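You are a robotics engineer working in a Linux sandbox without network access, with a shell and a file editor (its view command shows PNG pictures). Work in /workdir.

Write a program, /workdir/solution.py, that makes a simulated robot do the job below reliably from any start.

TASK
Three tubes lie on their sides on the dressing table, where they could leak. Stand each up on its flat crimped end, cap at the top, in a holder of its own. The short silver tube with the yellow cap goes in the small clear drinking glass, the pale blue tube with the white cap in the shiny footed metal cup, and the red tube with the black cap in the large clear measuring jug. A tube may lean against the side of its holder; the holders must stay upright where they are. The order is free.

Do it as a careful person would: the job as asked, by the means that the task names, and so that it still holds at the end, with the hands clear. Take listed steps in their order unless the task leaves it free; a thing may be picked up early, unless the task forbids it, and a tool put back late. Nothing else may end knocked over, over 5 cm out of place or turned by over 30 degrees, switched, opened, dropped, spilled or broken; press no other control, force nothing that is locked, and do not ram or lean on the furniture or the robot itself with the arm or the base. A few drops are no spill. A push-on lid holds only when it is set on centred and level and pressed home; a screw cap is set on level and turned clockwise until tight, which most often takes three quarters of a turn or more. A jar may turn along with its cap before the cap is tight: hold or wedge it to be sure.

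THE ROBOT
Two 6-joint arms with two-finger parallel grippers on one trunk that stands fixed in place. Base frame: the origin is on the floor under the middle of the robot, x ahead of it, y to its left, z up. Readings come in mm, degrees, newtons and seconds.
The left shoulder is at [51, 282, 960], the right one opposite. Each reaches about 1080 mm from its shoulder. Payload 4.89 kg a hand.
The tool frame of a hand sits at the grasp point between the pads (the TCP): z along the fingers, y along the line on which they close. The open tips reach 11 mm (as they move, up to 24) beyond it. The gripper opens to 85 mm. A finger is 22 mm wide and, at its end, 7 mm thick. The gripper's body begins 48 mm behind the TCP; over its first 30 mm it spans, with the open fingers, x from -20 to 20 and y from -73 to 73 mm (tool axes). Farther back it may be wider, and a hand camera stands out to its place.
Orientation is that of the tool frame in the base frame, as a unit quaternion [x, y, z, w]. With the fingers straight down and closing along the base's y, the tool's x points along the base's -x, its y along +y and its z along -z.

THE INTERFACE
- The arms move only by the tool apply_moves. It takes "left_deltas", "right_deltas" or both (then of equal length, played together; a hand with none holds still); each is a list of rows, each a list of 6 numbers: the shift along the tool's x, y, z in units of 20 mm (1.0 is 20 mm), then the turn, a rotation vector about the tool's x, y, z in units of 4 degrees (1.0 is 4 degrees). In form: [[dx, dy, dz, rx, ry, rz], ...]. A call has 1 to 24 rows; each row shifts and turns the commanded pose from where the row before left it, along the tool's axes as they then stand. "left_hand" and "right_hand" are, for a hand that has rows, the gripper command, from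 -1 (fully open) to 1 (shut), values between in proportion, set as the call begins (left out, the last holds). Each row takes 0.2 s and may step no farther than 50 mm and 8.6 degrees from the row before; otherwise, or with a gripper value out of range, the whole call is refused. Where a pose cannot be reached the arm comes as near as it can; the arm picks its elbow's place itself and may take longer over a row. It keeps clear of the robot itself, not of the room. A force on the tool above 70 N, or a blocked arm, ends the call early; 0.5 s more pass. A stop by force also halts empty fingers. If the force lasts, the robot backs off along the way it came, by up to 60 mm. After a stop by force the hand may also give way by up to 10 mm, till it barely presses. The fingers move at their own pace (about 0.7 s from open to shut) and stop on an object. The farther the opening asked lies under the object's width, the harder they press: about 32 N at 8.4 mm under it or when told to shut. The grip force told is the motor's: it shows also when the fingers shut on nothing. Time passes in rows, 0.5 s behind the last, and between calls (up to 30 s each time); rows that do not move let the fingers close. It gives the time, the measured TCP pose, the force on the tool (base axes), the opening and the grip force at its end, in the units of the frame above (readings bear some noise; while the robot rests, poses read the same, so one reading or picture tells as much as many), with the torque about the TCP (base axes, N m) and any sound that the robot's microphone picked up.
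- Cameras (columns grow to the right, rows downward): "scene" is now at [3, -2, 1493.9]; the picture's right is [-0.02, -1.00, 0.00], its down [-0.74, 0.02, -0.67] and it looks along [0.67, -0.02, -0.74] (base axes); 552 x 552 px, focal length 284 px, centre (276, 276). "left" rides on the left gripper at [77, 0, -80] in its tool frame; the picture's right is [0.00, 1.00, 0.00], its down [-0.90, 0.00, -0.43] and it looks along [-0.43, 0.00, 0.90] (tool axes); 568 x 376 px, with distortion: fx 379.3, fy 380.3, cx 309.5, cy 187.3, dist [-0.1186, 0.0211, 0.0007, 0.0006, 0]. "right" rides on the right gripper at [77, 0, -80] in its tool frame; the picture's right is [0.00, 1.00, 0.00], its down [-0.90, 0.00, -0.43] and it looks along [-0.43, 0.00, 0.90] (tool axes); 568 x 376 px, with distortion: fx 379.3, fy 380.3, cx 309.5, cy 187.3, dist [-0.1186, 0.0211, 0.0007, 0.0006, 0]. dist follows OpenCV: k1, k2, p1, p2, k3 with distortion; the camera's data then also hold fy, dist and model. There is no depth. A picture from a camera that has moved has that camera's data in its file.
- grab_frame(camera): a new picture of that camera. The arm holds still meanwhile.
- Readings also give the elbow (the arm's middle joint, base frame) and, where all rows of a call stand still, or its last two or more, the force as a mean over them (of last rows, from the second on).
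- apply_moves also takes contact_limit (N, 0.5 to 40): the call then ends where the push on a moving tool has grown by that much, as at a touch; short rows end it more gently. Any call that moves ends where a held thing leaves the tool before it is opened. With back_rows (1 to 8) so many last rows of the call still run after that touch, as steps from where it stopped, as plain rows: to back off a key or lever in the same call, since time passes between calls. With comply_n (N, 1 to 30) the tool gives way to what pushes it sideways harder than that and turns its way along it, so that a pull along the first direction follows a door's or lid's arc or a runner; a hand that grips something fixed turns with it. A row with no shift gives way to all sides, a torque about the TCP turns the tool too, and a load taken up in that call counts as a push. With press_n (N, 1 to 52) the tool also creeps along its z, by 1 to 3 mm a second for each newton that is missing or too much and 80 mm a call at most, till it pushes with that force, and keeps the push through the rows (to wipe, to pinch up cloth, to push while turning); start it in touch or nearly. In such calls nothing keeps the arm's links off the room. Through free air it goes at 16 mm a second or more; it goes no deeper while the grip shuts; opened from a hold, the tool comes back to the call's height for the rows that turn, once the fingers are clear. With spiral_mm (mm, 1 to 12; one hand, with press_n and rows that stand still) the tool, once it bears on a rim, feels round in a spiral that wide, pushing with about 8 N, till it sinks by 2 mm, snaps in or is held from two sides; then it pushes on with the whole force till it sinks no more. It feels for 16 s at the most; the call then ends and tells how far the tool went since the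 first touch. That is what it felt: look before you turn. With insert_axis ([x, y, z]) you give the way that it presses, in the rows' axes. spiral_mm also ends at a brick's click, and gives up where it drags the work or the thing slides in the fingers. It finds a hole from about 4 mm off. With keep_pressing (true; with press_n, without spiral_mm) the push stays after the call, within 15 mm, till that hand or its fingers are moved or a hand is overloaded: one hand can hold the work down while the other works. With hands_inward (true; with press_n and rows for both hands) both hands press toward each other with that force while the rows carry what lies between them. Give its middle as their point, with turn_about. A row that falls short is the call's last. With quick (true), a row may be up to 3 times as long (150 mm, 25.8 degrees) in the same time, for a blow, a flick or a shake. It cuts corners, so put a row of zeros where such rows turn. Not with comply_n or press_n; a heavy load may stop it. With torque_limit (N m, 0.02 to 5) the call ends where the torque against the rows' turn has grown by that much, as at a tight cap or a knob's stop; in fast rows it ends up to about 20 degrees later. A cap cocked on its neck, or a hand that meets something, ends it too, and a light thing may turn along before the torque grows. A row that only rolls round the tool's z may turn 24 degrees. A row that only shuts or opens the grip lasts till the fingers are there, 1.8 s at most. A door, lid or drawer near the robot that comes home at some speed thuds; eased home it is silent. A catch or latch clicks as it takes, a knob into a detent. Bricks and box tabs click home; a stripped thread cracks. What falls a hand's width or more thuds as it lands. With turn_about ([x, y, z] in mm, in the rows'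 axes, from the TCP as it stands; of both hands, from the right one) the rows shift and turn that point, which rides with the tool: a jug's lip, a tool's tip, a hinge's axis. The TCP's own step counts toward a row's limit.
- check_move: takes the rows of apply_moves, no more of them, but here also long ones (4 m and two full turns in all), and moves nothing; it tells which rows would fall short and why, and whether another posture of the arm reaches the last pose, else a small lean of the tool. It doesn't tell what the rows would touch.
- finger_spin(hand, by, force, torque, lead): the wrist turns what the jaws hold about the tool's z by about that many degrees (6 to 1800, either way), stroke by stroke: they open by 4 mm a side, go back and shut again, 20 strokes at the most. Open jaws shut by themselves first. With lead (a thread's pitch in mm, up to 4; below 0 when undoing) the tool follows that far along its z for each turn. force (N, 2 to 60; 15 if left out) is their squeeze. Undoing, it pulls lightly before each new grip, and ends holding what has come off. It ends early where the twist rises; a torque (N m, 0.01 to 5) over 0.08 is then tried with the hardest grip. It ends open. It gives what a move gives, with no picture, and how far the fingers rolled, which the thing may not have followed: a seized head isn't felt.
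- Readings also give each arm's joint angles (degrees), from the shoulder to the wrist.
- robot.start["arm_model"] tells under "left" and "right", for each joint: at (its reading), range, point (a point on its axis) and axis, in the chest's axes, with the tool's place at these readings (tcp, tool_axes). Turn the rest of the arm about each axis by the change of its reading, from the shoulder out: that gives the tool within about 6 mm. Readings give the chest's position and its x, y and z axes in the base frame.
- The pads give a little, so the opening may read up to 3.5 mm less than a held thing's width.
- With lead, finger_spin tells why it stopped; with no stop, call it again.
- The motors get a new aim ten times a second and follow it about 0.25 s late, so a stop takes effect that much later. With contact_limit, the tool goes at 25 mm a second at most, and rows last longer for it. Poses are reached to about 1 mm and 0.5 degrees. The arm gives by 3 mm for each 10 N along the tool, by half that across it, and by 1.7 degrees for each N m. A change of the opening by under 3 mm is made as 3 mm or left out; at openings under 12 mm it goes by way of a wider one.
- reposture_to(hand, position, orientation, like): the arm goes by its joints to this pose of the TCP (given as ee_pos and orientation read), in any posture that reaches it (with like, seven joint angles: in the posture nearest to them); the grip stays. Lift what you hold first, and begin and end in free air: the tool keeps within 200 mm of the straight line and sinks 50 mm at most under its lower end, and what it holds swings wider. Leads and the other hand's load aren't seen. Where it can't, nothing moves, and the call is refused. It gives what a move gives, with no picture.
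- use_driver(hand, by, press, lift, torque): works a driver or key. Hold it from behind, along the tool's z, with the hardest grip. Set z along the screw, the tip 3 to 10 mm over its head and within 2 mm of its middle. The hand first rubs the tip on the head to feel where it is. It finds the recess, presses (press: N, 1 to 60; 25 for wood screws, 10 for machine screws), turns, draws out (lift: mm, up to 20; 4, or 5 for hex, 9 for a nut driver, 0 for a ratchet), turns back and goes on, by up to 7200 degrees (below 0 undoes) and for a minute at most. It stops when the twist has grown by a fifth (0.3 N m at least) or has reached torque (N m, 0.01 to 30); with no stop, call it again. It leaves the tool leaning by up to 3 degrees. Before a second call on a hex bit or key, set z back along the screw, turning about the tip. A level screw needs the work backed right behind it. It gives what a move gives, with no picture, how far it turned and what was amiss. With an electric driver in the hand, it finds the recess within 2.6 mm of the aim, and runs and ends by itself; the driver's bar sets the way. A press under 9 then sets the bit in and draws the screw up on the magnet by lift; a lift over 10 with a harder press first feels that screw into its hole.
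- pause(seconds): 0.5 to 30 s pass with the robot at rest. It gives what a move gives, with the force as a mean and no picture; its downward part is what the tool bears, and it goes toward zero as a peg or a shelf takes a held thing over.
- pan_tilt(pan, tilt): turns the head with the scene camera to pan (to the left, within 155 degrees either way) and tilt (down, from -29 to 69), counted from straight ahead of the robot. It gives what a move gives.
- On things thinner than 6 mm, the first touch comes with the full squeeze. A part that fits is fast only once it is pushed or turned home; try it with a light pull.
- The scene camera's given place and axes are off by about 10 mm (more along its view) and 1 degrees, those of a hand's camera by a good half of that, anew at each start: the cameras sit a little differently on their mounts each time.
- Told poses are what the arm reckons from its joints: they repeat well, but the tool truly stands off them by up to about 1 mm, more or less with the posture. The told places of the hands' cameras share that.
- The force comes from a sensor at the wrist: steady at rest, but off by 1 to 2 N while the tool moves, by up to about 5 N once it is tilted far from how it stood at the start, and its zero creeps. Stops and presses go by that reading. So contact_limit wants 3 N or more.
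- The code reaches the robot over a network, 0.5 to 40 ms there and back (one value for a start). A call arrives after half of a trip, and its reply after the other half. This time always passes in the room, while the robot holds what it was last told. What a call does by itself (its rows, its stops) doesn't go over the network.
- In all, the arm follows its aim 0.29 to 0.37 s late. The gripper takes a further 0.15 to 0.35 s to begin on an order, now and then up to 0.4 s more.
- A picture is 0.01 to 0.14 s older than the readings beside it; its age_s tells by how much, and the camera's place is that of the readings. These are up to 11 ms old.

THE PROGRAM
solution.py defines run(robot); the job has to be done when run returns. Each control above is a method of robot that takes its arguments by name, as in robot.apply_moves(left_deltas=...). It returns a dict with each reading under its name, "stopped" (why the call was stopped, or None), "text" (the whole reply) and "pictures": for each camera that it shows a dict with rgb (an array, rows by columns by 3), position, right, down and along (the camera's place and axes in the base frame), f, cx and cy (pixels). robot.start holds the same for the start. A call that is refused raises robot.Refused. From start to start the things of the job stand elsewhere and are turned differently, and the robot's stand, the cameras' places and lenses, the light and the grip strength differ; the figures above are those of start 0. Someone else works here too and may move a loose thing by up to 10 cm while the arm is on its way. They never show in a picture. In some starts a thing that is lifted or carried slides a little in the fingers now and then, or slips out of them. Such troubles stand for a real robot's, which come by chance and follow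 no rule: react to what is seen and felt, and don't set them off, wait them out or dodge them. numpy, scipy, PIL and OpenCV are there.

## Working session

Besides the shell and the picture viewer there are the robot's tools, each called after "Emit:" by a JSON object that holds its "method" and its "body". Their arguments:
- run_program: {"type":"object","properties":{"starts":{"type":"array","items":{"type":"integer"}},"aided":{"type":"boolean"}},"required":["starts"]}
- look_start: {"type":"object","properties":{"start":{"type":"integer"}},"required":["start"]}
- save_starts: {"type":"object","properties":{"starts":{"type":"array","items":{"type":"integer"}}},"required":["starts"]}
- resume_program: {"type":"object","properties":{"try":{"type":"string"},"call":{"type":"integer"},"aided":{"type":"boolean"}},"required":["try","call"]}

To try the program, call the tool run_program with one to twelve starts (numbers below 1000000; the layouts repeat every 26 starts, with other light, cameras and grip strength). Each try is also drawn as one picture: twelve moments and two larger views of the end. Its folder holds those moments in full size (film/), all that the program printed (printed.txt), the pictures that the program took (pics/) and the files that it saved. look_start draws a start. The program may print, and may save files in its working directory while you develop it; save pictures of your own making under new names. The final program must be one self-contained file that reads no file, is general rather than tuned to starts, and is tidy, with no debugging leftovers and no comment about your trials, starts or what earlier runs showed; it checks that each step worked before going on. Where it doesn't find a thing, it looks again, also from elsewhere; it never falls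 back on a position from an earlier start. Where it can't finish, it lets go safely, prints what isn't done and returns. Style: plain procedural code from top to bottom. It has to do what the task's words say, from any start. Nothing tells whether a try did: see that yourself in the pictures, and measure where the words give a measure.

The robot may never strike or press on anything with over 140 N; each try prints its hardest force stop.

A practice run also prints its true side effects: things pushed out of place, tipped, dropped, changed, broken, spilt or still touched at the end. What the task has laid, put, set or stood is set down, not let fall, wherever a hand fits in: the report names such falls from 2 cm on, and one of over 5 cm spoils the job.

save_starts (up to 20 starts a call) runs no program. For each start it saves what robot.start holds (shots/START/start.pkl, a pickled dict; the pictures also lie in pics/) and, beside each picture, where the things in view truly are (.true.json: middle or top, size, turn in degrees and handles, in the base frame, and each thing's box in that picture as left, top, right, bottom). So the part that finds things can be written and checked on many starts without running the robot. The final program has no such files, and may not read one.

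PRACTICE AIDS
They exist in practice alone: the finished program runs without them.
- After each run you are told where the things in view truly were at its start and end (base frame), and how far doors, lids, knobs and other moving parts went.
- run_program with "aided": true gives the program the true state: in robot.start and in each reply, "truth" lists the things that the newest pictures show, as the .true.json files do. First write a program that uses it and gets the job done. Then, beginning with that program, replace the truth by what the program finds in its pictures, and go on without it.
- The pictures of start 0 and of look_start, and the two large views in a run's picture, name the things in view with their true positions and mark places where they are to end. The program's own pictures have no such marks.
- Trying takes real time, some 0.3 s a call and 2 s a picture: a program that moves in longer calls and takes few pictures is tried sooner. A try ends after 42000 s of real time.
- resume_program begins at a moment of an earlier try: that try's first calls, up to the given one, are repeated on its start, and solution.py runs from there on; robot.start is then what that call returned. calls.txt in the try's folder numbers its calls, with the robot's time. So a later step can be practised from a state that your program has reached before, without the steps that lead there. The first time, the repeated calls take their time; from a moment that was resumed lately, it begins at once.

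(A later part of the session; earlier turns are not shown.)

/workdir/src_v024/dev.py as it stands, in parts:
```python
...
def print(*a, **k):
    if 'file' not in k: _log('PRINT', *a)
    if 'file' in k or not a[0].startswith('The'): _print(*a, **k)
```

View /workdir/v/m.png

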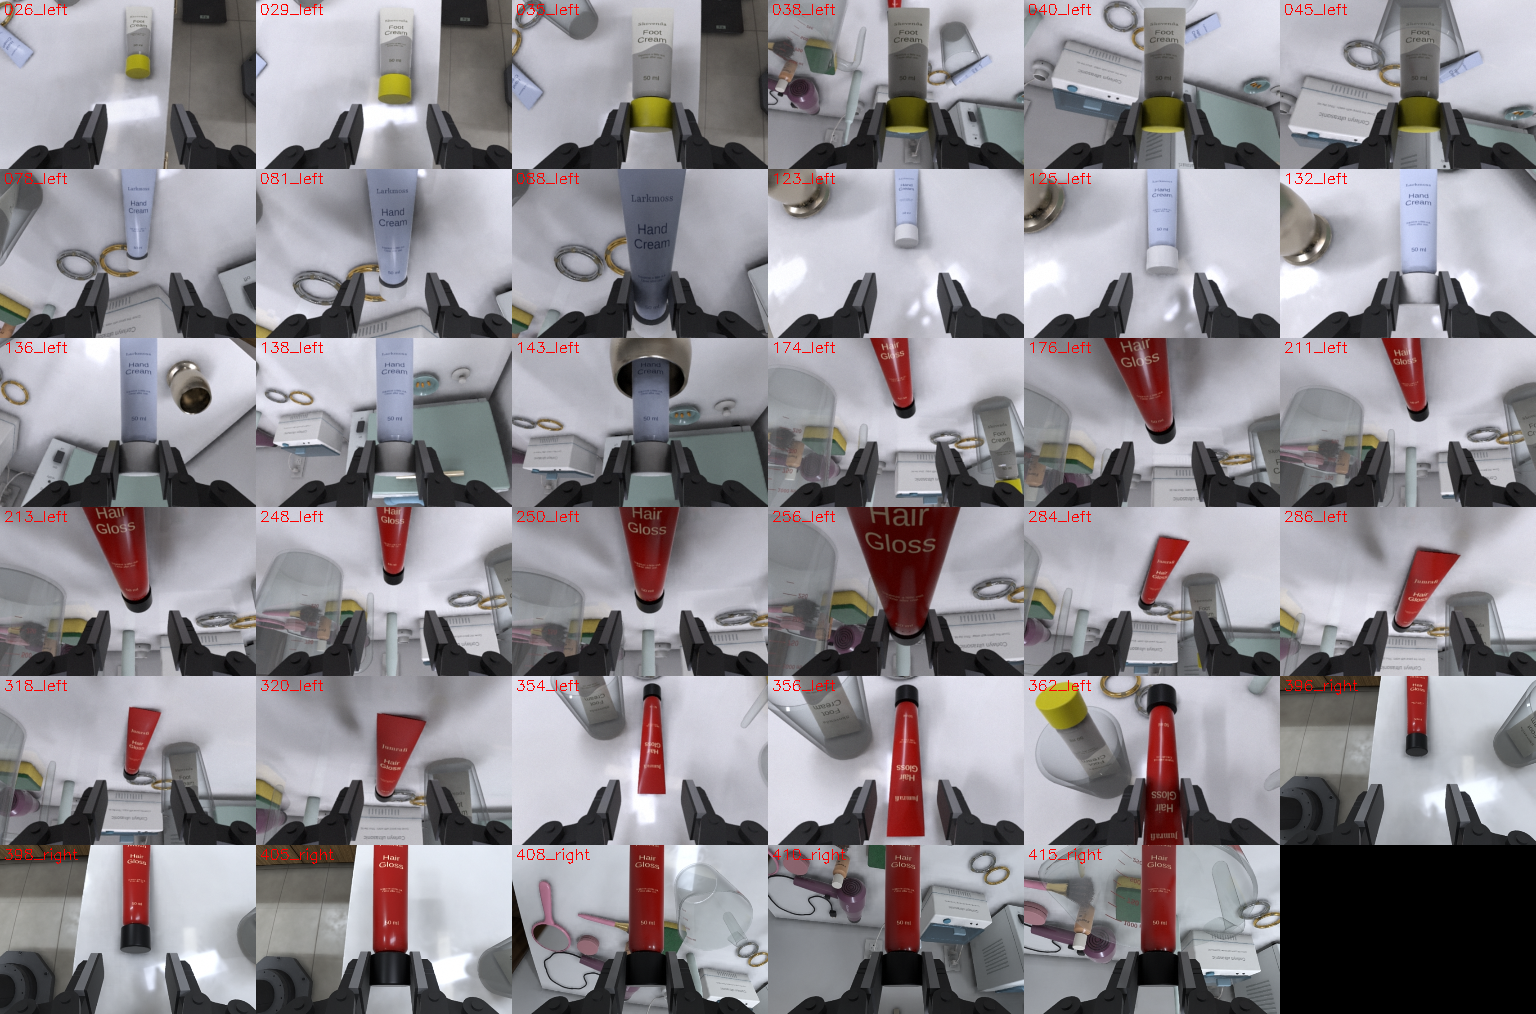

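Emit:
{"method": "run_program", "body": {"starts": [363905,562981,152148,164327,985588,788512,137782,919281]}}

```text
start 363905: the program ran to its end; ended at 469 s after 226 calls; force stops 0; side effects: none; picture: runs/026_start363905/film.png
truly, at the start (base frame, mm): foot cream tube middle [841.0, 105.0, 830.0], turned -161.0 degrees; rinse cup top [706.0, 85.0, 826.0], turned -166.0 degrees; hand cream tube middle [717.0, 314.0, 829.0], turned -8.0 degrees; tumbler top [715.0, 506.0, 834.0], turned 47.0 degrees; hair gloss tube middle [771.0, -100.0, 829.0], turned -85.0 degrees; jug top [752.0, -361.0, 824.0], turned -44.0 degrees; hand cream cap middle [727.0, 376.0, 836.0], turned -8.0 degrees; rinsing glass middle [706.0, 85.0, 868.0], turned -166.0 degrees; toothbrush tumbler middle [715.0, 506.0, 871.0], turned 47.0 degrees; measuring jug middle [763.0, -371.0, 892.0], turned -44.0 degrees; hair gloss cap middle [844.0, -93.0, 834.0], turned -85.0 degrees; foot cream cap middle [859.0, 53.0, 837.0], turned -161.0 degrees
truly, at the end (base frame, mm): foot cream tube middle [715.0, 79.0, 882.0], turned -129.0 degrees; rinse cup top [706.0, 85.0, 826.0], turned -166.0 degrees; hand cream tube middle [721.0, 517.0, 898.0], turned -40.0 degrees; tumbler top [715.0, 506.0, 834.0], turned 47.0 degrees; hair gloss tube middle [774.0, -361.0, 897.0], turned -90.0 degrees; jug top [752.0, -361.0, 824.0], turned -44.0 degrees; night light middle [582.0, 779.0, 1218.0], turned -90.0 degrees; hand cream cap middle [728.0, 524.0, 961.0], turned -40.0 degrees; hair gloss cap middle [795.0, -361.0, 968.0], turned -90.0 degrees
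truly, parts that move: towel warmer door turns from 0 (shut) to 80 (open) degrees: -0 at the start, -0 to -0 on the way, -0 at the end; top left table drawer slides from 0 (shut) to 380 (open) mm: 0 at the start, 0 to 0 on the way, 0 at the end; towel warmer switch turns from -10 (shut) to 10 (open) degrees: -10 at the start, -10 to -10 on the way, -10 at the end; middle left table drawer slides from 0 (shut) to 380 (open) mm: -0 at the start, -0 to -0 on the way, -0 at the end; cleaner start button slides from 0 (shut) to 3 (open) mm: -0 at the start, -0 to -0 on the way, -0 at the end; ultrasonic cleaner lid turns from 0 (shut) to 100 (open) degrees: -0 at the start, -0 to -0 on the way, -0 at the end; top right table drawer slides from 0 (shut) to 380 (open) mm: 0 at the start, 0 to 0 on the way, 0 at the end
Looking again: the blue tube slipped out of the fingers.
The silver tube stands in the glass.
The blue tube stands in the metal cup.
The red tube stands in the jug.

start 562981: the program ran to its end; ended at 861 s after 398 calls; force stops 0; side effects: none; picture: runs/026_start562981/film.png
truly, at the start (base frame, mm): foot cream tube middle [816.0, 289.0, 830.0], turned -98.0 degrees; rinse cup top [855.0, -35.0, 826.0], turned -35.0 degrees; hand cream tube middle [784.0, 464.0, 829.0], turned -7.0 degrees; tumbler top [907.0, 532.0, 834.0], turned 35.0 degrees; hair gloss tube middle [720.0, -35.0, 829.0], turned 3.0 degrees; jug top [777.0, -295.0, 824.0], turned -31.0 degrees; foot cream cap middle [762.0, 295.0, 837.0], turned -98.0 degrees; hair gloss cap middle [723.0, -108.0, 835.0], turned 3.0 degrees; hand cream cap middle [792.0, 526.0, 836.0], turned -7.0 degrees; rinsing glass middle [855.0, -35.0, 868.0], turned -35.0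 degrees; measuring jug middle [790.0, -302.0, 892.0], turned -31.0 degrees; toothbrush tumbler middle [907.0, 532.0, 871.0], turned 35.0 degrees
truly, at the end (base frame, mm): foot cream tube middle [869.0, -33.0, 882.0], turned 113.0 degrees; rinse cup top [857.0, -35.0, 826.0], turned -34.0 degrees; hand cream tube middle [910.0, 544.0, 899.0], turned -20.0 degrees; tumbler top [907.0, 532.0, 834.0], turned 35.0 degrees; hair gloss tube middle [780.0, -318.0, 898.0], turned -171.0 degrees; jug top [777.0, -295.0, 824.0], turned -30.0 degrees; hair gloss cap middle [784.0, -337.0, 969.0], turned -171.0 degrees
truly, parts that move: towel warmer door turns from 0 (shut) to 80 (open) degrees: -0 at the start, -0 to -0 on the way, -0 at the end; top left table drawer slides from 0 (shut) to 380 (open) mm: 0 at the start, 0 to 0 on the way, 0 at the end; towel warmer switch turns from -10 (shut) to 10 (open) degrees: -10 at the start, -10 to -10 on the way, -10 at the end; cleaner start button slides from 0 (shut) to 3 (open) mm: -0 at the start, -0 to -0 on the way, -0 at the end; top right table drawer slides from 0 (shut) to 380 (open) mm: 0 at the start, 0 to 0 on the way, 0 at the end; middle left table drawer slides from 0 (shut) to 380 (open) mm: -0 at the start, -0 to -0 on the way, -0 at the end; ultrasonic cleaner lid turns from 0 (shut) to 100 (open) degrees: -0 at the start, -0 to -0 on the way, -0 at the end
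Looking again: the silver tube slipped out of the fingers.
Looking again: the red tube slipped out of the fingers.
Looking again: the blue tube slipped out of the fingers.
Looking again: the red tube slipped out of the fingers.
Looking again: the red tube slipped out of the fingers.
The silver tube stands in the glass.
The blue tube stands in the metal cup.
The red tube stands in the jug.

start 152148: the program ran to its end; ended at 525 s after 233 calls; force stops 0; side effects: none; picture: runs/026_start152148/film.png
truly, at the start (base frame, mm): foot cream tube middle [832.0, 196.0, 830.0], turned 142.0 degrees; rinse cup top [761.0, -21.0, 826.0], turned -120.0 degrees; hand cream tube middle [1015.0, 208.0, 829.0], turned 93.0 degrees; tumbler top [944.0, 370.0, 834.0], turned -172.0 degrees; hair gloss tube middle [774.0, -94.0, 829.0], turned -61.0 degrees; jug top [719.0, -258.0, 824.0], turned -116.0 degrees; measuring jug middle [713.0, -271.0, 892.0], turned -116.0 degrees; rinsing glass middle [761.0, -21.0, 868.0], turned -120.0 degrees; makeup brush middle [930.0, -370.0, 836.0], turned 90.0 degrees; sponge middle [940.0, -210.0, 836.0]; hair gloss cap middle [839.0, -59.0, 835.0], turned -61.0 degrees; foundation cap middle [1000.0, -305.0, 897.0], turned -70.0 degrees; foundation bottle middle [1000.0, -305.0, 855.0], turned -70.0 degrees; electric toothbrush middle [1000.0, -120.0, 935.0], turned 0.0 degrees; top right table drawer middle [810.0, -400.0, 692.0], slid to 0.0 (shut 0.0, open 380.0); foot cream cap middle [865.0, 239.0, 837.0], turned 142.0 degrees
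truly, at the end (base frame, mm): foot cream tube middle [773.0, -21.0, 882.0], turned 111.0 degrees; rinse cup top [761.0, -21.0, 826.0], turned -120.0 degrees; hand cream tube middle [956.0, 374.0, 899.0], turned 112.0 degrees; tumbler top [944.0, 370.0, 834.0], turned -172.0 degrees; hair gloss tube middle [721.0, -231.0, 898.0], turned -1.0 degrees; jug top [719.0, -258.0, 824.0], turned -116.0 degrees; night light middle [532.0, 779.0, 1218.0], turned -90.0 degrees; hair gloss cap middle [722.0, -213.0, 970.0], turned -1.0 degrees
truly, parts that move: top right table drawer slides from 0 (shut) to 380 (open) mm: 0 at the start, 0 to 0 on the way, 0 at the end; towel warmer door turns from 0 (shut) to 80 (open) degrees: -0 at the start, -0 to -0 on the way, -0 at the end; towel warmer switch turns from -10 (shut) to 10 (open) degrees: -10 at the start, -10 to -10 on the way, -10 at the end; top left table drawer slides from 0 (shut) to 380 (open) mm: 0 at the start, 0 to 0 on the way, 0 at the end; cleaner start button slides from 0 (shut) to 3 (open) mm: -0 at the start, -0 to -0 on the way, -0 at the end; ultrasonic cleaner lid turns from 0 (shut) to 100 (open) degrees: -0 at the start, -0 to -0 on the way, -0 at the end; hair dryer switch slides from 0 (shut) to 12 (open) mm: -0 at the start, -0 to -0 on the way, -0 at the end
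The silver tube stands in the glass.
The blue tube stands in the metal cup.
The red tube stands in the jug.

start 164327: the program ran to its end; ended at 569 s after 265 calls; force stops 0; side effects: none; picture: runs/026_start164327/film.png
truly, at the start (base frame, mm): foot cream tube middle [929.0, 192.0, 832.0], turned 89.0 degrees; rinse cup top [712.0, 20.0, 826.0], turned 45.0 degrees; hand cream tube middle [896.0, 282.0, 829.0], turned 105.0 degrees; tumbler top [743.0, 564.0, 834.0], turned 25.0 degrees; hair gloss tube middle [885.0, -59.0, 829.0], turned 85.0 degrees; jug top [754.0, -341.0, 824.0], turned -37.0 degrees; rinsing glass middle [712.0, 20.0, 868.0], turned 45.0 degrees; measuring jug middle [766.0, -350.0, 892.0], turned -37.0 degrees; toothbrush tumbler middle [743.0, 564.0, 871.0], turned 25.0 degrees; hand cream cap middle [836.0, 266.0, 836.0], turned 105.0 degrees
truly, at the end (base frame, mm): foot cream tube middle [708.0, 9.0, 882.0], turned 156.0 degrees; rinse cup top [712.0, 20.0, 826.0], turned 45.0 degrees; hand cream tube middle [756.0, 566.0, 899.0], turned -82.0 degrees; tumbler top [743.0, 564.0, 834.0], turned 25.0 degrees; hair gloss tube middle [779.0, -337.0, 898.0], turned 99.0 degrees; jug top [754.0, -341.0, 824.0], turned -37.0 degrees; night light middle [582.0, 829.0, 1218.0], turned -90.0 degrees; hand cream cap middle [764.0, 568.0, 961.0], turned -82.0 degrees; hair gloss cap middle [797.0, -334.0, 970.0], turned 99.0 degrees
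truly, parts that move: towel warmer door turns from 0 (shut) to 80 (open) degrees: -0 at the start, -0 to -0 on the way, -0 at the end; towel warmer switch turns from -10 (shut) to 10 (open) degrees: -10 at the start, -10 to -10 on the way, -10 at the end; top left table drawer slides from 0 (shut) to 380 (open) mm: 0 at the start, 0 to 0 on the way, 0 at the end; cleaner start button slides from 0 (shut) to 3 (open) mm: -0 at the start, -0 to -0 on the way, -0 at the end; top right table drawer slides from 0 (shut) to 380 (open) mm: 0 at the start, 0 to 0 on the way, 0 at the end; ultrasonic cleaner lid turns from 0 (shut) to 100 (open) degrees: -0 at the start, -0 to -0 on the way, -0 at the end
Looking again: the silver tube slipped out of the fingers.
Looking again: the silver tube slipped out of the fingers.
The silver tube stands in the glass.
The blue tube stands in the metal cup.
The red tube stands in the jug.

start 985588: the program ran to its end; ended at 595 s after 271 calls; force stops 0; side effects: none; picture: runs/026_start985588/film.png
truly, at the start (base frame, mm): foot cream tube middle [850.0, 141.0, 830.0], turned -78.0 degrees; rinse cup top [932.0, 25.0, 826.0], turned -6.0 degrees; hand cream tube middle [1074.0, 140.0, 829.0], turned -94.0 degrees; tumbler top [922.0, 242.0, 834.0], turned -114.0 degrees; hair gloss tube middle [809.0, -121.0, 829.0], turned 153.0 degrees; jug top [783.0, -453.0, 824.0], turned 17.0 degrees; measuring jug middle [797.0, -449.0, 892.0], turned 17.0 degrees; hair gloss cap middle [842.0, -55.0, 834.0], turned 153.0 degrees; toothbrush tumbler middle [922.0, 242.0, 871.0], turned -114.0 degrees; foot cream cap middle [903.0, 153.0, 837.0], turned -78.0 degrees
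truly, at the end (base frame, mm): foot cream tube middle [944.0, 24.0, 882.0], turned -94.0 degrees; rinse cup top [932.0, 25.0, 826.0], turned -6.0 degrees; hand cream tube middle [933.0, 249.0, 899.0], turned -52.0 degrees; tumbler top [922.0, 242.0, 834.0], turned -114.0 degrees; hair gloss tube middle [801.0, -435.0, 898.0], turned 138.0 degrees; jug top [783.0, -453.0, 824.0], turned 17.0 degrees; light switch middle [461.0, -812.0, 1174.0], turned to 6.0 degrees (shut -6.0, open 6.0)
truly, parts that move: cleaner start button slides from 0 (shut) to 3 (open) mm: -0 at the start, -0 to -0 on the way, -0 at the end; top right table drawer slides from 0 (shut) to 380 (open) mm: 0 at the start, 0 to 0 on the way, 0 at the end; towel warmer switch turns from -10 (shut) to 10 (open) degrees: -10 at the start, -10 to -10 on the way, -10 at the end; top left table drawer slides from 0 (shut) to 380 (open) mm: 0 at the start, 0 to 0 on the way, 0 at the end; ultrasonic cleaner lid turns from 0 (shut) to 100 (open) degrees: -0 at the start, -0 to -0 on the way, -0 at the end; towel warmer door turns from 0 (shut) to 80 (open) degrees: -0 at the start, -0 to -0 on the way, -0 at the end; light switch turns from -6 (shut) to 6 (open) degrees: 6 at the start, 6 to 6 on the way, 6 at the end
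The silver tube stands in the glass.
The blue tube stands in the metal cup.
The red tube stands in the jug.

start 788512: the program ran to its end; ended at 606 s after 270 calls; force stops 0; side effects: none; picture: runs/026_start788512/film.png
truly, at the start (base frame, mm): foot cream tube middle [923.0, 213.0, 830.0], turned -169.0 degrees; rinse cup top [853.0, 23.0, 826.0], turned -48.0 degrees; hand cream tube middle [846.0, 281.0, 829.0], turned -39.0 degrees; tumbler top [964.0, 287.0, 834.0], turned -173.0 degrees; hair gloss tube middle [863.0, -207.0, 829.0], turned -177.0 degrees; jug top [789.0, -359.0, 824.0], turned 30.0 degrees; hand cream cap middle [885.0, 330.0, 836.0], turned -39.0 degrees; measuring jug middle [802.0, -352.0, 892.0], turned 30.0 degrees; foot cream cap middle [912.0, 267.0, 837.0], turned -169.0 degrees; toothbrush tumbler middle [964.0, 287.0, 871.0], turned -173.0 degrees
truly, at the end (base frame, mm): foot cream tube middle [855.0, 9.0, 883.0], turned 4.0 degrees; rinse cup top [853.0, 23.0, 826.0], turned -48.0 degrees; hand cream tube middle [976.0, 295.0, 899.0], turned -64.0 degrees; tumbler top [965.0, 288.0, 834.0], turned -173.0 degrees; hair gloss tube middle [811.0, -368.0, 898.0], turned -112.0 degrees; jug top [789.0, -359.0, 824.0], turned 30.0 degrees; night light middle [582.0, 729.0, 1218.0], turned -90.0 degrees
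truly, parts that move: towel warmer door turns from 0 (shut) to 80 (open) degrees: -0 at the start, -0 to -0 on the way, -0 at the end; cleaner start button slides from 0 (shut) to 3 (open) mm: -0 at the start, -0 to -0 on the way, -0 at the end; top right table drawer slides from 0 (shut) to 380 (open) mm: 0 at the start, 0 to 0 on the way, 0 at the end; towel warmer switch turns from -10 (shut) to 10 (open) degrees: -10 at the start, -10 to -10 on the way, -10 at the end; top left table drawer slides from 0 (shut) to 380 (open) mm: 0 at the start, 0 to 0 on the way, 0 at the end; ultrasonic cleaner lid turns from 0 (shut) to 100 (open) degrees: -0 at the start, -0 to -0 on the way, -0 at the end
The silver tube stands in the glass.
The blue tube stands in the metal cup.
The red tube stands in the jug.

start 137782: the program ran to its end; ended at 481 s after 229 calls; force stops 0; side effects: none; picture: runs/026_start137782/film.png
truly, at the start (base frame, mm): foot cream tube middle [736.0, -13.0, 830.0], turned 117.0 degrees; rinse cup top [640.0, -220.0, 826.0], turned 131.0 degrees; hand cream tube middle [882.0, 149.0, 829.0], turned 164.0 degrees; tumbler top [791.0, 320.0, 834.0], turned 25.0 degrees; hair gloss tube middle [767.0, -271.0, 829.0], turned -178.0 degrees; jug top [686.0, -519.0, 824.0], turned 43.0 degrees; rinsing glass middle [640.0, -220.0, 868.0], turned 131.0 degrees; foot cream cap middle [687.0, -37.0, 837.0], turned 117.0 degrees; measuring jug middle [697.0, -509.0, 892.0], turned 43.0 degrees; toothbrush tumbler middle [791.0, 320.0, 871.0], turned 25.0 degrees; hair gloss cap middle [769.0, -345.0, 834.0], turned -178.0 degrees; hand cream cap middle [864.0, 89.0, 836.0], turned 164.0 degrees
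truly, at the end (base frame, mm): foot cream tube middle [637.0, -232.0, 882.0], turned 172.0 degrees; rinse cup top [640.0, -220.0, 826.0], turned 131.0 degrees; hand cream tube middle [799.0, 329.0, 898.0], turned -36.0 degrees; tumbler top [791.0, 320.0, 834.0], turned 25.0 degrees; hair gloss tube middle [669.0, -541.0, 898.0], turned 149.0 degrees; jug top [686.0, -519.0, 824.0], turned 43.0 degrees; hair gloss cap middle [657.0, -558.0, 969.0], turned 149.0 degrees; foot cream cap middle [636.0, -242.0, 936.0], turned 172.0 degrees; light switch middle [361.0, -812.0, 1174.0], turned to 6.0 degrees (shut -6.0, open 6.0); measuring jug middle [697.0, -509.0, 892.0], turned 43.0 degrees; rinsing glass middle [640.0, -220.0, 868.0], turned 131.0 degrees
truly, parts that move: towel warmer door turns from 0 (shut) to 80 (open) degrees: -0 at the start, -0 to -0 on the way, -0 at the end; towel warmer switch turns from -10 (shut) to 10 (open) degrees: -10 at the start, -10 to -10 on the way, -10 at the end; cleaner start button slides from 0 (shut) to 3 (open) mm: -0 at the start, -0 to -0 on the way, -0 at the end; light switch turns from -6 (shut) to 6 (open) degrees: 6 at the start, 6 to 6 on the way, 6 at the end; ultrasonic cleaner lid turns from 0 (shut) to 100 (open) degrees: -0 at the start, -0 to -0 on the way, -0 at the end; top left table drawer slides from 0 (shut) to 380 (open) mm: 0 at the start, 0 to 0 on the way, 0 at the end; top right table drawer slides from 0 (shut) to 380 (open) mm: 0 at the start, 0 to 0 on the way, 0 at the end
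Looking again: the blue tube slipped out of the fingers.
The silver tube stands in the glass.
The blue tube stands in the metal cup.
The red tube stands in the jug.

start 919281: the program ran to its end; ended at 519 s after 232 calls; force stops 0; side effects: none; picture: runs/026_start919281/film.png
truly, at the start (base frame, mm): foot cream tube middle [802.0, 48.0, 830.0], turned -88.0 degrees; rinse cup top [798.0, -69.0, 826.0], turned 87.0 degrees; hand cream tube middle [844.0, 283.0, 829.0], turned -65.0 degrees; tumbler top [753.0, 481.0, 834.0], turned 133.0 degrees; hair gloss tube middle [692.0, -202.0, 829.0], turned -99.0 degrees; jug top [775.0, -427.0, 824.0], turned 9.0 degrees; hair gloss cap middle [765.0, -214.0, 834.0], turned -99.0 degrees; toothbrush tumbler middle [753.0, 481.0, 871.0], turned 133.0 degrees; measuring jug middle [789.0, -425.0, 892.0], turned 9.0 degrees; rinsing glass middle [798.0, -69.0, 868.0], turned 87.0 degrees; hand cream cap middle [900.0, 310.0, 836.0], turned -65.0 degrees; foot cream cap middle [856.0, 52.0, 837.0], turned -88.0 degrees
truly, at the end (base frame, mm): foot cream tube middle [809.0, -67.0, 882.0], turned -82.0 degrees; rinse cup top [798.0, -69.0, 826.0], turned 87.0 degrees; hand cream tube middle [765.0, 485.0, 899.0], turned -70.0 degrees; tumbler top [753.0, 481.0, 834.0], turned 133.0 degrees; hair gloss tube middle [798.0, -436.0, 898.0], turned -112.0 degrees; jug top [775.0, -427.0, 824.0], turned 9.0 degrees; hand cream cap middle [773.0, 489.0, 961.0], turned -70.0 degrees
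truly, parts that move: towel warmer door turns from 0 (shut) to 80 (open) degrees: -0 at the start, -0 to -0 on the way, -0 at the end; towel warmer switch turns from -10 (shut) to 10 (open) degrees: -10 at the start, -10 to -10 on the way, -10 at the end; cleaner start button slides from 0 (shut) to 3 (open) mm: -0 at the start, -0 to -0 on the way, -0 at the end; hair dryer switch slides from 0 (shut) to 12 (open) mm: -0 at the start, -0 to -0 on the way, -0 at the end; top right table drawer slides from 0 (shut) to 380 (open) mm: 0 at the start, 0 to 0 on the way, 0 at the end; top left table drawer slides from 0 (shut) to 380 (open) mm: 0 at the start, 0 to 0 on the way, 0 at the end; ultrasonic cleaner lid turns from 0 (shut) to 100 (open) degrees: -0 at the start, -0 to -0 on the way, -0 at the end
The silver tube stands in the glass.
The blue tube stands in the metal cup.
The red tube stands in the jug.
```

```bash
cd /workdir && python3 - <<'EOF'
import glob,random
used={int(r.split('start')[1]) for r in glob.glob('/workdir/runs/*_start*')}
random.seed(78); out=[]
for l in [2, 5, 11, 19, 18, 20, 1, 16, 12]:
    while True:
        s=l+26*random.randrange(100,38000)
        if s not in used: break
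    out.append(s)
print(out)
EOF
```

```text
[322350, 166197, 514135, 441109, 731008, 60782, 253553, 685402, 324128]
```

Emit:
{"method": "run_program", "body": {"starts": [322350,166197,514135,441109,731008,60782,253553,685402,324128]}}

```text
start 322350: the program ran to its end; ended at 665 s after 304 calls; force stops 0; side effects: none; picture: runs/027_start322350/film.png
truly, at the start (base frame, mm): foot cream tube middle [685.0, 154.0, 830.0], turned 64.0 degrees; rinse cup top [778.0, -172.0, 826.0], turned -105.0 degrees; hand cream tube middle [900.0, 312.0, 829.0], turned 156.0 degrees; tumbler top [763.0, 319.0, 834.0], turned 172.0 degrees; hair gloss tube middle [794.0, -240.0, 829.0], turned -59.0 degrees; jug top [750.0, -542.0, 824.0], turned -178.0 degrees; foot cream cap middle [636.0, 177.0, 837.0], turned 64.0 degrees; rinsing glass middle [778.0, -172.0, 868.0], turned -105.0 degrees; toothbrush tumbler middle [763.0, 319.0, 871.0], turned 172.0 degrees; hair gloss cap middle [857.0, -203.0, 835.0], turned -59.0 degrees
truly, at the end (base frame, mm): foot cream tube middle [788.0, -171.0, 882.0], turned -77.0 degrees; rinse cup top [778.0, -172.0, 826.0], turned -105.0 degrees; hand cream tube middle [762.0, 332.0, 899.0], turned 3.0 degrees; tumbler top [763.0, 319.0, 834.0], turned 172.0 degrees; hair gloss tube middle [781.0, -545.0, 898.0], turned -101.0 degrees; jug top [750.0, -542.0, 824.0], turned -178.0 degrees; hand cream cap middle [762.0, 341.0, 961.0], turned 3.0 degrees
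truly, parts that move: towel warmer door turns from 0 (shut) to 80 (open) degrees: -0 at the start, -0 to -0 on the way, -0 at the end; towel warmer switch turns from -10 (shut) to 10 (open) degrees: -10 at the start, -10 to -10 on the way, -10 at the end; cleaner start button slides from 0 (shut) to 3 (open) mm: -0 at the start, -0 to -0 on the way, -0 at the end; top left table drawer slides from 0 (shut) to 380 (open) mm: 0 at the start, 0 to 0 on the way, 0 at the end; top right table drawer slides from 0 (shut) to 380 (open) mm: 0 at the start, 0 to 0 on the way, 0 at the end
Looking again: the blue tube slipped out of the fingers.
The silver tube stands in the glass.
The blue tube stands in the metal cup.
The red tube stands in the jug.

start 166197: the program ran to its end; ended at 425 s after 195 calls; force stops 0; side effects: none; picture: runs/027_start166197/film.png
truly, at the start (base frame, mm): foot cream tube middle [868.0, 176.0, 830.0], turned -19.0 degrees; rinse cup top [809.0, 17.0, 826.0], turned 26.0 degrees; hand cream tube middle [756.0, 224.0, 829.0], turned 130.0 degrees; tumbler top [743.0, 496.0, 834.0], turned -146.0 degrees; hair gloss tube middle [797.0, -308.0, 829.0], turned -165.0 degrees; jug top [756.0, -471.0, 824.0], turned -96.0 degrees; hand cream cap middle [708.0, 184.0, 836.0], turned 130.0 degrees; measuring jug middle [754.0, -486.0, 892.0], turned -96.0 degrees; foot cream cap middle [886.0, 227.0, 837.0], turned -19.0 degrees; rinsing glass middle [809.0, 17.0, 868.0], turned 26.0 degrees; hair gloss cap middle [817.0, -379.0, 834.0], turned -165.0 degrees; toothbrush tumbler middle [743.0, 496.0, 871.0], turned -146.0 degrees
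truly, at the end (base frame, mm): foot cream tube middle [815.0, 27.0, 882.0], turned -20.0 degrees; rinse cup top [809.0, 17.0, 826.0], turned 26.0 degrees; hand cream tube middle [756.0, 496.0, 899.0], turned -91.0 degrees; tumbler top [743.0, 496.0, 834.0], turned -146.0 degrees; hair gloss tube middle [771.0, -491.0, 898.0], turned -144.0 degrees; jug top [756.0, -471.0, 824.0], turned -96.0 degrees; night light middle [582.0, 779.0, 1218.0], turned -90.0 degrees; hand cream cap middle [763.0, 496.0, 961.0], turned -91.0 degrees; hair gloss cap middle [783.0, -505.0, 969.0], turned -144.0 degrees
truly, parts that move: towel warmer door turns from 0 (shut) to 80 (open) degrees: -0 at the start, -0 to -0 on the way, -0 at the end; top left table drawer slides from 0 (shut) to 380 (open) mm: 0 at the start, 0 to 0 on the way, 0 at the end; towel warmer switch turns from -10 (shut) to 10 (open) degrees: -10 at the start, -10 to -10 on the way, -10 at the end; cleaner start button slides from 0 (shut) to 3 (open) mm: -0 at the start, -0 to -0 on the way, -0 at the end; ultrasonic cleaner lid turns from 0 (shut) to 100 (open) degrees: -0 at the start, -0 to -0 on the way, -0 at the end; top right table drawer slides from 0 (shut) to 380 (open) mm: 0 at the start, 0 to 0 on the way, 0 at the end
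The silver tube stands in the glass.
The blue tube stands in the metal cup.
The red tube stands in the jug.

start 514135: the program ran to its end; ended at 520 s after 230 calls; force stops 0; side effects: none; picture: runs/027_start514135/film.png
truly, at the start (base frame, mm): foot cream tube middle [768.0, -8.0, 830.0], turned 75.0 degrees; rinse cup top [666.0, -89.0, 826.0], turned -70.0 degrees; hand cream tube middle [754.0, 92.0, 829.0], turned -97.0 degrees; tumbler top [751.0, 439.0, 834.0], turned -54.0 degrees; hair gloss tube middle [634.0, -371.0, 829.0], turned 168.0 degrees; jug top [700.0, -550.0, 824.0], turned 130.0 degrees; hair gloss cap middle [618.0, -443.0, 834.0], turned 168.0 degrees; toothbrush tumbler middle [751.0, 439.0, 871.0], turned -54.0 degrees; foot cream cap middle [716.0, 7.0, 837.0], turned 75.0 degrees; hand cream cap middle [817.0, 84.0, 836.0], turned -97.0 degrees; measuring jug middle [691.0, -539.0, 892.0], turned 130.0 degrees; rinsing glass middle [666.0, -89.0, 868.0], turned -70.0 degrees; top left table drawer middle [810.0, 410.0, 692.0], slid to 0.0 (shut 0.0, open 380.0)
truly, at the end (base frame, mm): foot cream tube middle [661.0, -78.0, 882.0], turned 18.0 degrees; rinse cup top [666.0, -89.0, 826.0], turned -70.0 degrees; hand cream tube middle [763.0, 439.0, 898.0], turned -90.0 degrees; tumbler top [751.0, 439.0, 834.0], turned -54.0 degrees; hair gloss tube middle [717.0, -571.0, 896.0], turned -139.0 degrees; jug top [700.0, -550.0, 824.0], turned 130.0 degrees; night light middle [532.0, 729.0, 1218.0], turned -90.0 degrees; hair gloss cap middle [733.0, -590.0, 966.0], turned -139.0 degrees; hand cream cap middle [774.0, 440.0, 960.0], turned -90.0 degrees; measuring jug middle [691.0, -539.0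, 892.0], turned 130.0 degrees
truly, parts that move: top left table drawer slides from 0 (shut) to 380 (open) mm: 0 at the start, 0 to 0 on the way, 0 at the end; towel warmer door turns from 0 (shut) to 80 (open) degrees: -0 at the start, -0 to -0 on the way, -0 at the end; towel warmer switch turns from -10 (shut) to 10 (open) degrees: -10 at the start, -10 to -10 on the way, -10 at the end; cleaner start button slides from 0 (shut) to 3 (open) mm: -0 at the start, -0 to -0 on the way, -0 at the end; ultrasonic cleaner lid turns from 0 (shut) to 100 (open) degrees: -0 at the start, -0 to -0 on the way, -0 at the end; top right table drawer slides from 0 (shut) to 380 (open) mm: 0 at the start, 0 to 0 on the way, 0 at the end; middle right table drawer slides from 0 (shut) to 380 (open) mm: 0 at the start, 0 to 0 on the way, 0 at the end
The silver tube stands in the glass.
The blue tube stands in the metal cup.
The red tube stands in the jug.

start 441109: the program ran to its end; ended at 422 s after 194 calls; force stops 0; side effects: none; picture: runs/027_start441109/film.png
truly, at the start (base frame, mm): foot cream tube middle [830.0, 157.0, 830.0], turned -1.0 degrees; rinse cup top [789.0, -46.0, 826.0], turned -143.0 degrees; hand cream tube middle [836.0, 264.0, 829.0], turned 97.0 degrees; tumbler top [685.0, 304.0, 834.0], turned 167.0 degrees; hair gloss tube middle [685.0, -152.0, 829.0], turned 20.0 degrees; jug top [751.0, -514.0, 824.0], turned -93.0 degrees; toothbrush tumbler middle [685.0, 304.0, 871.0], turned 167.0 degrees; measuring jug middle [750.0, -529.0, 892.0], turned -93.0 degrees; hand cream cap middle [774.0, 256.0, 836.0], turned 97.0 degrees; hair gloss cap middle [659.0, -83.0, 835.0], turned 20.0 degrees; rinsing glass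 middle [789.0, -46.0, 868.0], turned -143.0 degrees; foot cream cap middle [831.0, 211.0, 837.0], turned -1.0 degrees; makeup brush middle [980.0, -370.0, 836.0], turned 90.0 degrees; sponge middle [990.0, -210.0, 836.0]; top right table drawer middle [860.0, -400.0, 692.0], slid to 0.0 (shut 0.0, open 380.0); foundation bottle middle [1050.0, -305.0, 855.0], turned -70.0 degrees
truly, at the end (base frame, mm): foot cream tube middle [787.0, -43.0, 880.0], turned -68.0 degrees; rinse cup top [790.0, -40.0, 826.0], turned -144.0 degrees; hand cream tube middle [686.0, 317.0, 899.0], turned 0.0 degrees; tumbler top [685.0, 304.0, 834.0], turned 167.0 degrees; hair gloss tube middle [763.0, -536.0, 898.0], turned -144.0 degrees; light switch middle [411.0, -762.0, 1174.0], turned to 6.0 degrees (shut -6.0, open 6.0); hand cream cap middle [686.0, 326.0, 961.0], turned 0.0 degrees; hair gloss cap middle [774.0, -550.0, 970.0], turned -144.0 degrees
truly, parts that move: top right table drawer slides from 0 (shut) to 380 (open) mm: 0 at the start, 0 to 0 on the way, 0 at the end; towel warmer door turns from 0 (shut) to 80 (open) degrees: -0 at the start, -0 to -0 on the way, -0 at the end; towel warmer switch turns from -10 (shut) to 10 (open) degrees: -10 at the start, -10 to -10 on the way, -10 at the end; top left table drawer slides from 0 (shut) to 380 (open) mm: 0 at the start, 0 to 0 on the way, 0 at the end; cleaner start button slides from 0 (shut) to 3 (open) mm: -0 at the start, -0 to -0 on the way, -0 at the end; light switch turns from -6 (shut) to 6 (open) degrees: 6 at the start, 6 to 6 on the way, 6 at the end
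The silver tube stands in the glass.
The blue tube stands in the metal cup.
The red tube stands in the jug.

start 731008: the program ran to its end; ended at 512 s after 236 calls; force stops 0; side effects: none; picture: runs/027_start731008/film.png
truly, at the start (base frame, mm): foot cream tube middle [967.0, 173.0, 830.0], turned 107.0 degrees; rinse cup top [737.0, 15.0, 826.0], turned 25.0 degrees; hand cream tube middle [730.0, 264.0, 829.0], turned 161.0 degrees; tumbler top [794.0, 405.0, 834.0], turned -84.0 degrees; hair gloss tube middle [817.0, -178.0, 829.0], turned -121.0 degrees; jug top [767.0, -334.0, 824.0], turned -131.0 degrees; toothbrush tumbler middle [794.0, 405.0, 871.0], turned -84.0 degrees; hand cream cap middle [709.0, 205.0, 836.0], turned 161.0 degrees; measuring jug middle [757.0, -345.0, 892.0], turned -131.0 degrees; rinsing glass middle [737.0, 15.0, 868.0], turned 25.0 degrees; hair gloss cap middle [880.0, -216.0, 834.0], turned -121.0 degrees
truly, at the end (base frame, mm): foot cream tube middle [747.0, 20.0, 882.0], turned 118.0 degrees; rinse cup top [737.0, 15.0, 826.0], turned 25.0 degrees; hand cream tube middle [806.0, 402.0, 898.0], turned -103.0 degrees; tumbler top [794.0, 405.0, 834.0], turned -84.0 degrees; hair gloss tube middle [774.0, -310.0, 898.0], turned -19.0 degrees; jug top [767.0, -334.0, 824.0], turned -131.0 degrees; night light middle [582.0, 779.0, 1218.0], turned -90.0 degrees; hair gloss cap middle [782.0, -291.0, 969.0], turned -19.0 degrees
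truly, parts that move: towel warmer door turns from 0 (shut) to 80 (open) degrees: -0 at the start, -0 to -0 on the way, -0 at the end; top left table drawer slides from 0 (shut) to 380 (open) mm: 0 at the start, 0 to 0 on the way, 0 at the end; hair dryer switch slides from 0 (shut) to 12 (open) mm: -0 at the start, -0 to -0 on the way, -0 at the end; top right table drawer slides from 0 (shut) to 380 (open) mm: 0 at the start, 0 to 0 on the way, 0 at the end; towel warmer switch turns from -10 (shut) to 10 (open) degrees: -10 at the start, -10 to -10 on the way, -10 at the end; cleaner start button slides from 0 (shut) to 3 (open) mm: -0 at the start, -0 to -0 on the way, -0 at the end; ultrasonic cleaner lid turns from 0 (shut) to 100 (open) degrees: -0 at the start, -0 to -0 on the way, -0 at the end; middle left table drawer slides from 0 (shut) to 380 (open) mm: -0 at the start, -0 to -0 on the way, -0 at the end
The silver tube stands in the glass.
The blue tube stands in the metal cup.
The red tube stands in the jug.

start 60782: the program ran to its end; ended at 736 s after 338 calls; force stops 0; side effects: none; picture: runs/027_start60782/film.png
truly, at the start (base frame, mm): foot cream tube middle [811.0, 113.0, 830.0], turned 95.0 degrees; rinse cup top [816.0, -58.0, 826.0], turned 55.0 degrees; hand cream tube middle [914.0, 277.0, 829.0], turned -95.0 degrees; tumbler top [796.0, 389.0, 834.0], turned 67.0 degrees; hair gloss tube middle [765.0, -280.0, 829.0], turned -177.0 degrees; jug top [788.0, -418.0, 824.0], turned 73.0 degrees; toothbrush tumbler middle [796.0, 389.0, 871.0], turned 67.0 degrees; foot cream cap middle [756.0, 107.0, 837.0], turned 95.0 degrees; hair gloss cap middle [769.0, -353.0, 835.0], turned -177.0 degrees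; rinsing glass middle [816.0, -58.0, 868.0], turned 55.0 degrees; measuring jug middle [793.0, -404.0, 892.0], turned 73.0 degrees; hand cream cap middle [976.0, 271.0, 836.0], turned -95.0 degrees
truly, at the end (base frame, mm): foot cream tube middle [816.0, -46.0, 882.0], turned 7.0 degrees; rinse cup top [816.0, -58.0, 826.0], turned 55.0 degrees; hand cream tube middle [807.0, 386.0, 898.0], turned -118.0 degrees; tumbler top [796.0, 389.0, 834.0], turned 67.0 degrees; hair gloss tube middle [812.0, -407.0, 898.0], turned -61.0 degrees
truly, parts that move: top left table drawer slides from 0 (shut) to 380 (open) mm: 0 at the start, 0 to 0 on the way, 0 at the end; cleaner start button slides from 0 (shut) to 3 (open) mm: -0 at the start, -0 to -0 on the way, -0 at the end; towel warmer switch turns from -10 (shut) to 10 (open) degrees: -10 at the start, -10 to -10 on the way, -10 at the end; towel warmer door turns from 0 (shut) to 80 (open) degrees: -0 at the start, -0 to -0 on the way, -0 at the end; top right table drawer slides from 0 (shut) to 380 (open) mm: 0 at the start, 0 to 0 on the way, 0 at the end
Looking again: the blue tube slipped out of the fingers.
Looking again: the blue tube slipped out of the fingers.
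Looking again: the blue tube slipped out of the fingers.
The silver tube stands in the glass.
The blue tube stands in the metal cup.
The red tube stands in the jug.

start 253553: the program ran to its end; ended at 634 s after 291 calls; force stops 0; side effects: none; picture: runs/027_start253553/film.png
truly, at the start (base frame, mm): foot cream tube middle [777.0, 206.0, 830.0], turned 22.0 degrees; rinse cup top [828.0, -145.0, 826.0], turned -4.0 degrees; hand cream tube middle [707.0, 361.0, 829.0], turned 44.0 degrees; tumbler top [653.0, 205.0, 834.0], turned 82.0 degrees; hair gloss tube middle [704.0, 91.0, 829.0], turned -169.0 degrees; jug top [714.0, -356.0, 824.0], turned 41.0 degrees; toothbrush tumbler middle [653.0, 205.0, 871.0], turned 82.0 degrees; hand cream cap middle [664.0, 406.0, 836.0], turned 44.0 degrees; measuring jug middle [725.0, -346.0, 892.0], turned 41.0 degrees; rinsing glass middle [828.0, -145.0, 868.0], turned -4.0 degrees; hair gloss cap middle [689.0, 164.0, 835.0], turned -169.0 degrees; foot cream cap middle [755.0, 256.0, 837.0], turned 22.0 degrees
truly, at the end (base frame, mm): foot cream tube middle [839.0, -149.0, 882.0], turned -113.0 degrees; rinse cup top [828.0, -145.0, 826.0], turned -4.0 degrees; hand cream tube middle [662.0, 213.0, 898.0], turned -58.0 degrees; tumbler top [654.0, 206.0, 834.0], turned 82.0 degrees; hair gloss tube middle [699.0, -375.0, 897.0], turned -28.0 degrees; jug top [714.0, -356.0, 824.0], turned 41.0 degrees; hair gloss cap middle [687.0, -394.0, 967.0], turned -27.0 degrees; hand cream cap middle [672.0, 219.0, 960.0], turned -58.0 degrees; measuring jug middle [725.0, -346.0, 892.0], turned 41.0 degrees
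truly, parts that move: towel warmer door turns from 0 (shut) to 80 (open) degrees: -0 at the start, -0 to -0 on the way, -0 at the end; top left table drawer slides from 0 (shut) to 380 (open) mm: 0 at the start, 0 to 0 on the way, 0 at the end; middle left table drawer slides from 0 (shut) to 380 (open) mm: -0 at the start, -0 to -0 on the way, -0 at the end; towel warmer switch turns from -10 (shut) to 10 (open) degrees: -10 at the start, -10 to -10 on the way, -10 at the end; cleaner start button slides from 0 (shut) to 3 (open) mm: -0 at the start, -0 to -0 on the way, -0 at the end; ultrasonic cleaner lid turns from 0 (shut) to 100 (open) degrees: -0 at the start, -0 to -0 on the way, -0 at the end; hair dryer switch slides from 0 (shut) to 12 (open) mm: -0 at the start, -0 to -0 on the way, -0 at the end; top right table drawer slides from 0 (shut) to 380 (open) mm: 0 at the start, 0 to 0 on the way, 0 at the end
Looking again: the silver tube slipped out of the fingers.
Looking again: the silver tube slipped out of the fingers.
Looking again: the red tube slipped out of the fingers.
The silver tube stands in the glass.
The blue tube stands in the metal cup.
The red tube stands in the jug.

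start 685402: the program ran to its end; ended at 600 s after 271 calls; force stops 0; side effects: none; picture: runs/027_start685402/film.png
truly, at the start (base frame, mm): foot cream tube middle [899.0, 20.0, 830.0], turned -42.0 degrees; rinse cup top [876.0, -170.0, 826.0], turned 101.0 degrees; hand cream tube middle [768.0, 234.0, 829.0], turned -7.0 degrees; tumbler top [796.0, 374.0, 834.0], turned 85.0 degrees; hair gloss tube middle [835.0, -200.0, 829.0], turned -135.0 degrees; jug top [806.0, -501.0, 824.0], turned 8.0 degrees; measuring jug middle [820.0, -499.0, 892.0], turned 8.0 degrees; hand cream cap middle [777.0, 296.0, 836.0], turned -7.0 degrees; hair gloss cap middle [888.0, -251.0, 835.0], turned -135.0 degrees; toothbrush tumbler middle [796.0, 374.0, 871.0], turned 85.0 degrees; rinsing glass middle [876.0, -170.0, 868.0], turned 101.0 degrees
truly, at the end (base frame, mm): foot cream tube middle [884.0, -179.0, 882.0], turned -152.0 degrees; rinse cup top [876.0, -170.0, 826.0], turned 101.0 degrees; hand cream tube middle [809.0, 373.0, 899.0], turned -101.0 degrees; tumbler top [796.0, 374.0, 834.0], turned 85.0 degrees; hair gloss tube middle [806.0, -525.0, 898.0], turned -180.0 degrees; jug top [806.0, -501.0, 824.0], turned 8.0 degrees
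truly, parts that move: top left table drawer slides from 0 (shut) to 380 (open) mm: 0 at the start, 0 to 0 on the way, 0 at the end; towel warmer switch turns from -10 (shut) to 10 (open) degrees: -10 at the start, -10 to -10 on the way, -10 at the end; cleaner start button slides from 0 (shut) to 3 (open) mm: -0 at the start, -0 to -0 on the way, -0 at the end; towel warmer door turns from 0 (shut) to 80 (open) degrees: -0 at the start, -0 to -0 on the way, -0 at the end; ultrasonic cleaner lid turns from 0 (shut) to 100 (open) degrees: -0 at the start, -0 to -0 on the way, -0 at the end; top right table drawer slides from 0 (shut) to 380 (open) mm: 0 at the start, 0 to 0 on the way, 0 at the end
The silver tube stands in the glass.
The blue tube stands in the metal cup.
The red tube stands in the jug.

start 324128: the program ran to its end; ended at 512 s after 237 calls; force stops 0; side effects: none; picture: runs/027_start324128/film.png
truly, at the start (base frame, mm): foot cream tube middle [938.0, 251.0, 830.0], turned -45.0 degrees; rinse cup top [954.0, -102.0, 826.0], turned -21.0 degrees; hand cream tube middle [771.0, 372.0, 829.0], turned -51.0 degrees; tumbler top [947.0, 529.0, 834.0], turned 39.0 degrees; hair gloss tube middle [793.0, -130.0, 829.0], turned 113.0 degrees; jug top [826.0, -417.0, 824.0], turned 75.0 degrees; hand cream cap middle [819.0, 412.0, 836.0], turned -51.0 degrees; toothbrush tumbler middle [947.0, 529.0, 871.0], turned 39.0 degrees; foot cream cap middle [977.0, 289.0, 837.0], turned -45.0 degrees; measuring jug middle [830.0, -403.0, 892.0], turned 75.0 degrees
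truly, at the end (base frame, mm): foot cream tube middle [966.0, -100.0, 882.0], turned -87.0 degrees; rinse cup top [954.0, -102.0, 826.0], turned -21.0 degrees; hand cream tube middle [957.0, 538.0, 899.0], turned -46.0 degrees; tumbler top [947.0, 529.0, 834.0], turned 39.0 degrees; hair gloss tube middle [845.0, -403.0, 898.0], turned 131.0 degrees; jug top [826.0, -417.0, 824.0], turned 76.0 degrees; night light middle [632.0, 779.0, 1218.0], turned -90.0 degrees
truly, parts that move: top left table drawer slides from 0 (shut) to 380 (open) mm: 0 at the start, 0 to 0 on the way, 0 at the end; towel warmer door turns from 0 (shut) to 80 (open) degrees: -0 at the start, -0 to -0 on the way, -0 at the end; middle left table drawer slides from 0 (shut) to 380 (open) mm: -0 at the start, -0 to -0 on the way, -0 at the end; towel warmer switch turns from -10 (shut) to 10 (open) degrees: -10 at the start, -10 to -10 on the way, -10 at the end; cleaner start button slides from 0 (shut) to 3 (open) mm: -0 at the start, -0 to -0 on the way, -0 at the end; top right table drawer slides from 0 (shut) to 380 (open) mm: 0 at the start, 0 to 0 on the way, 0 at the end; ultrasonic cleaner lid turns from 0 (shut) to 100 (open) degrees: -0 at the start, -0 to -0 on the way, -0 at the end
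The silver tube stands in the glass.
The blue tube stands in the metal cup.
The red tube stands in the jug.
```

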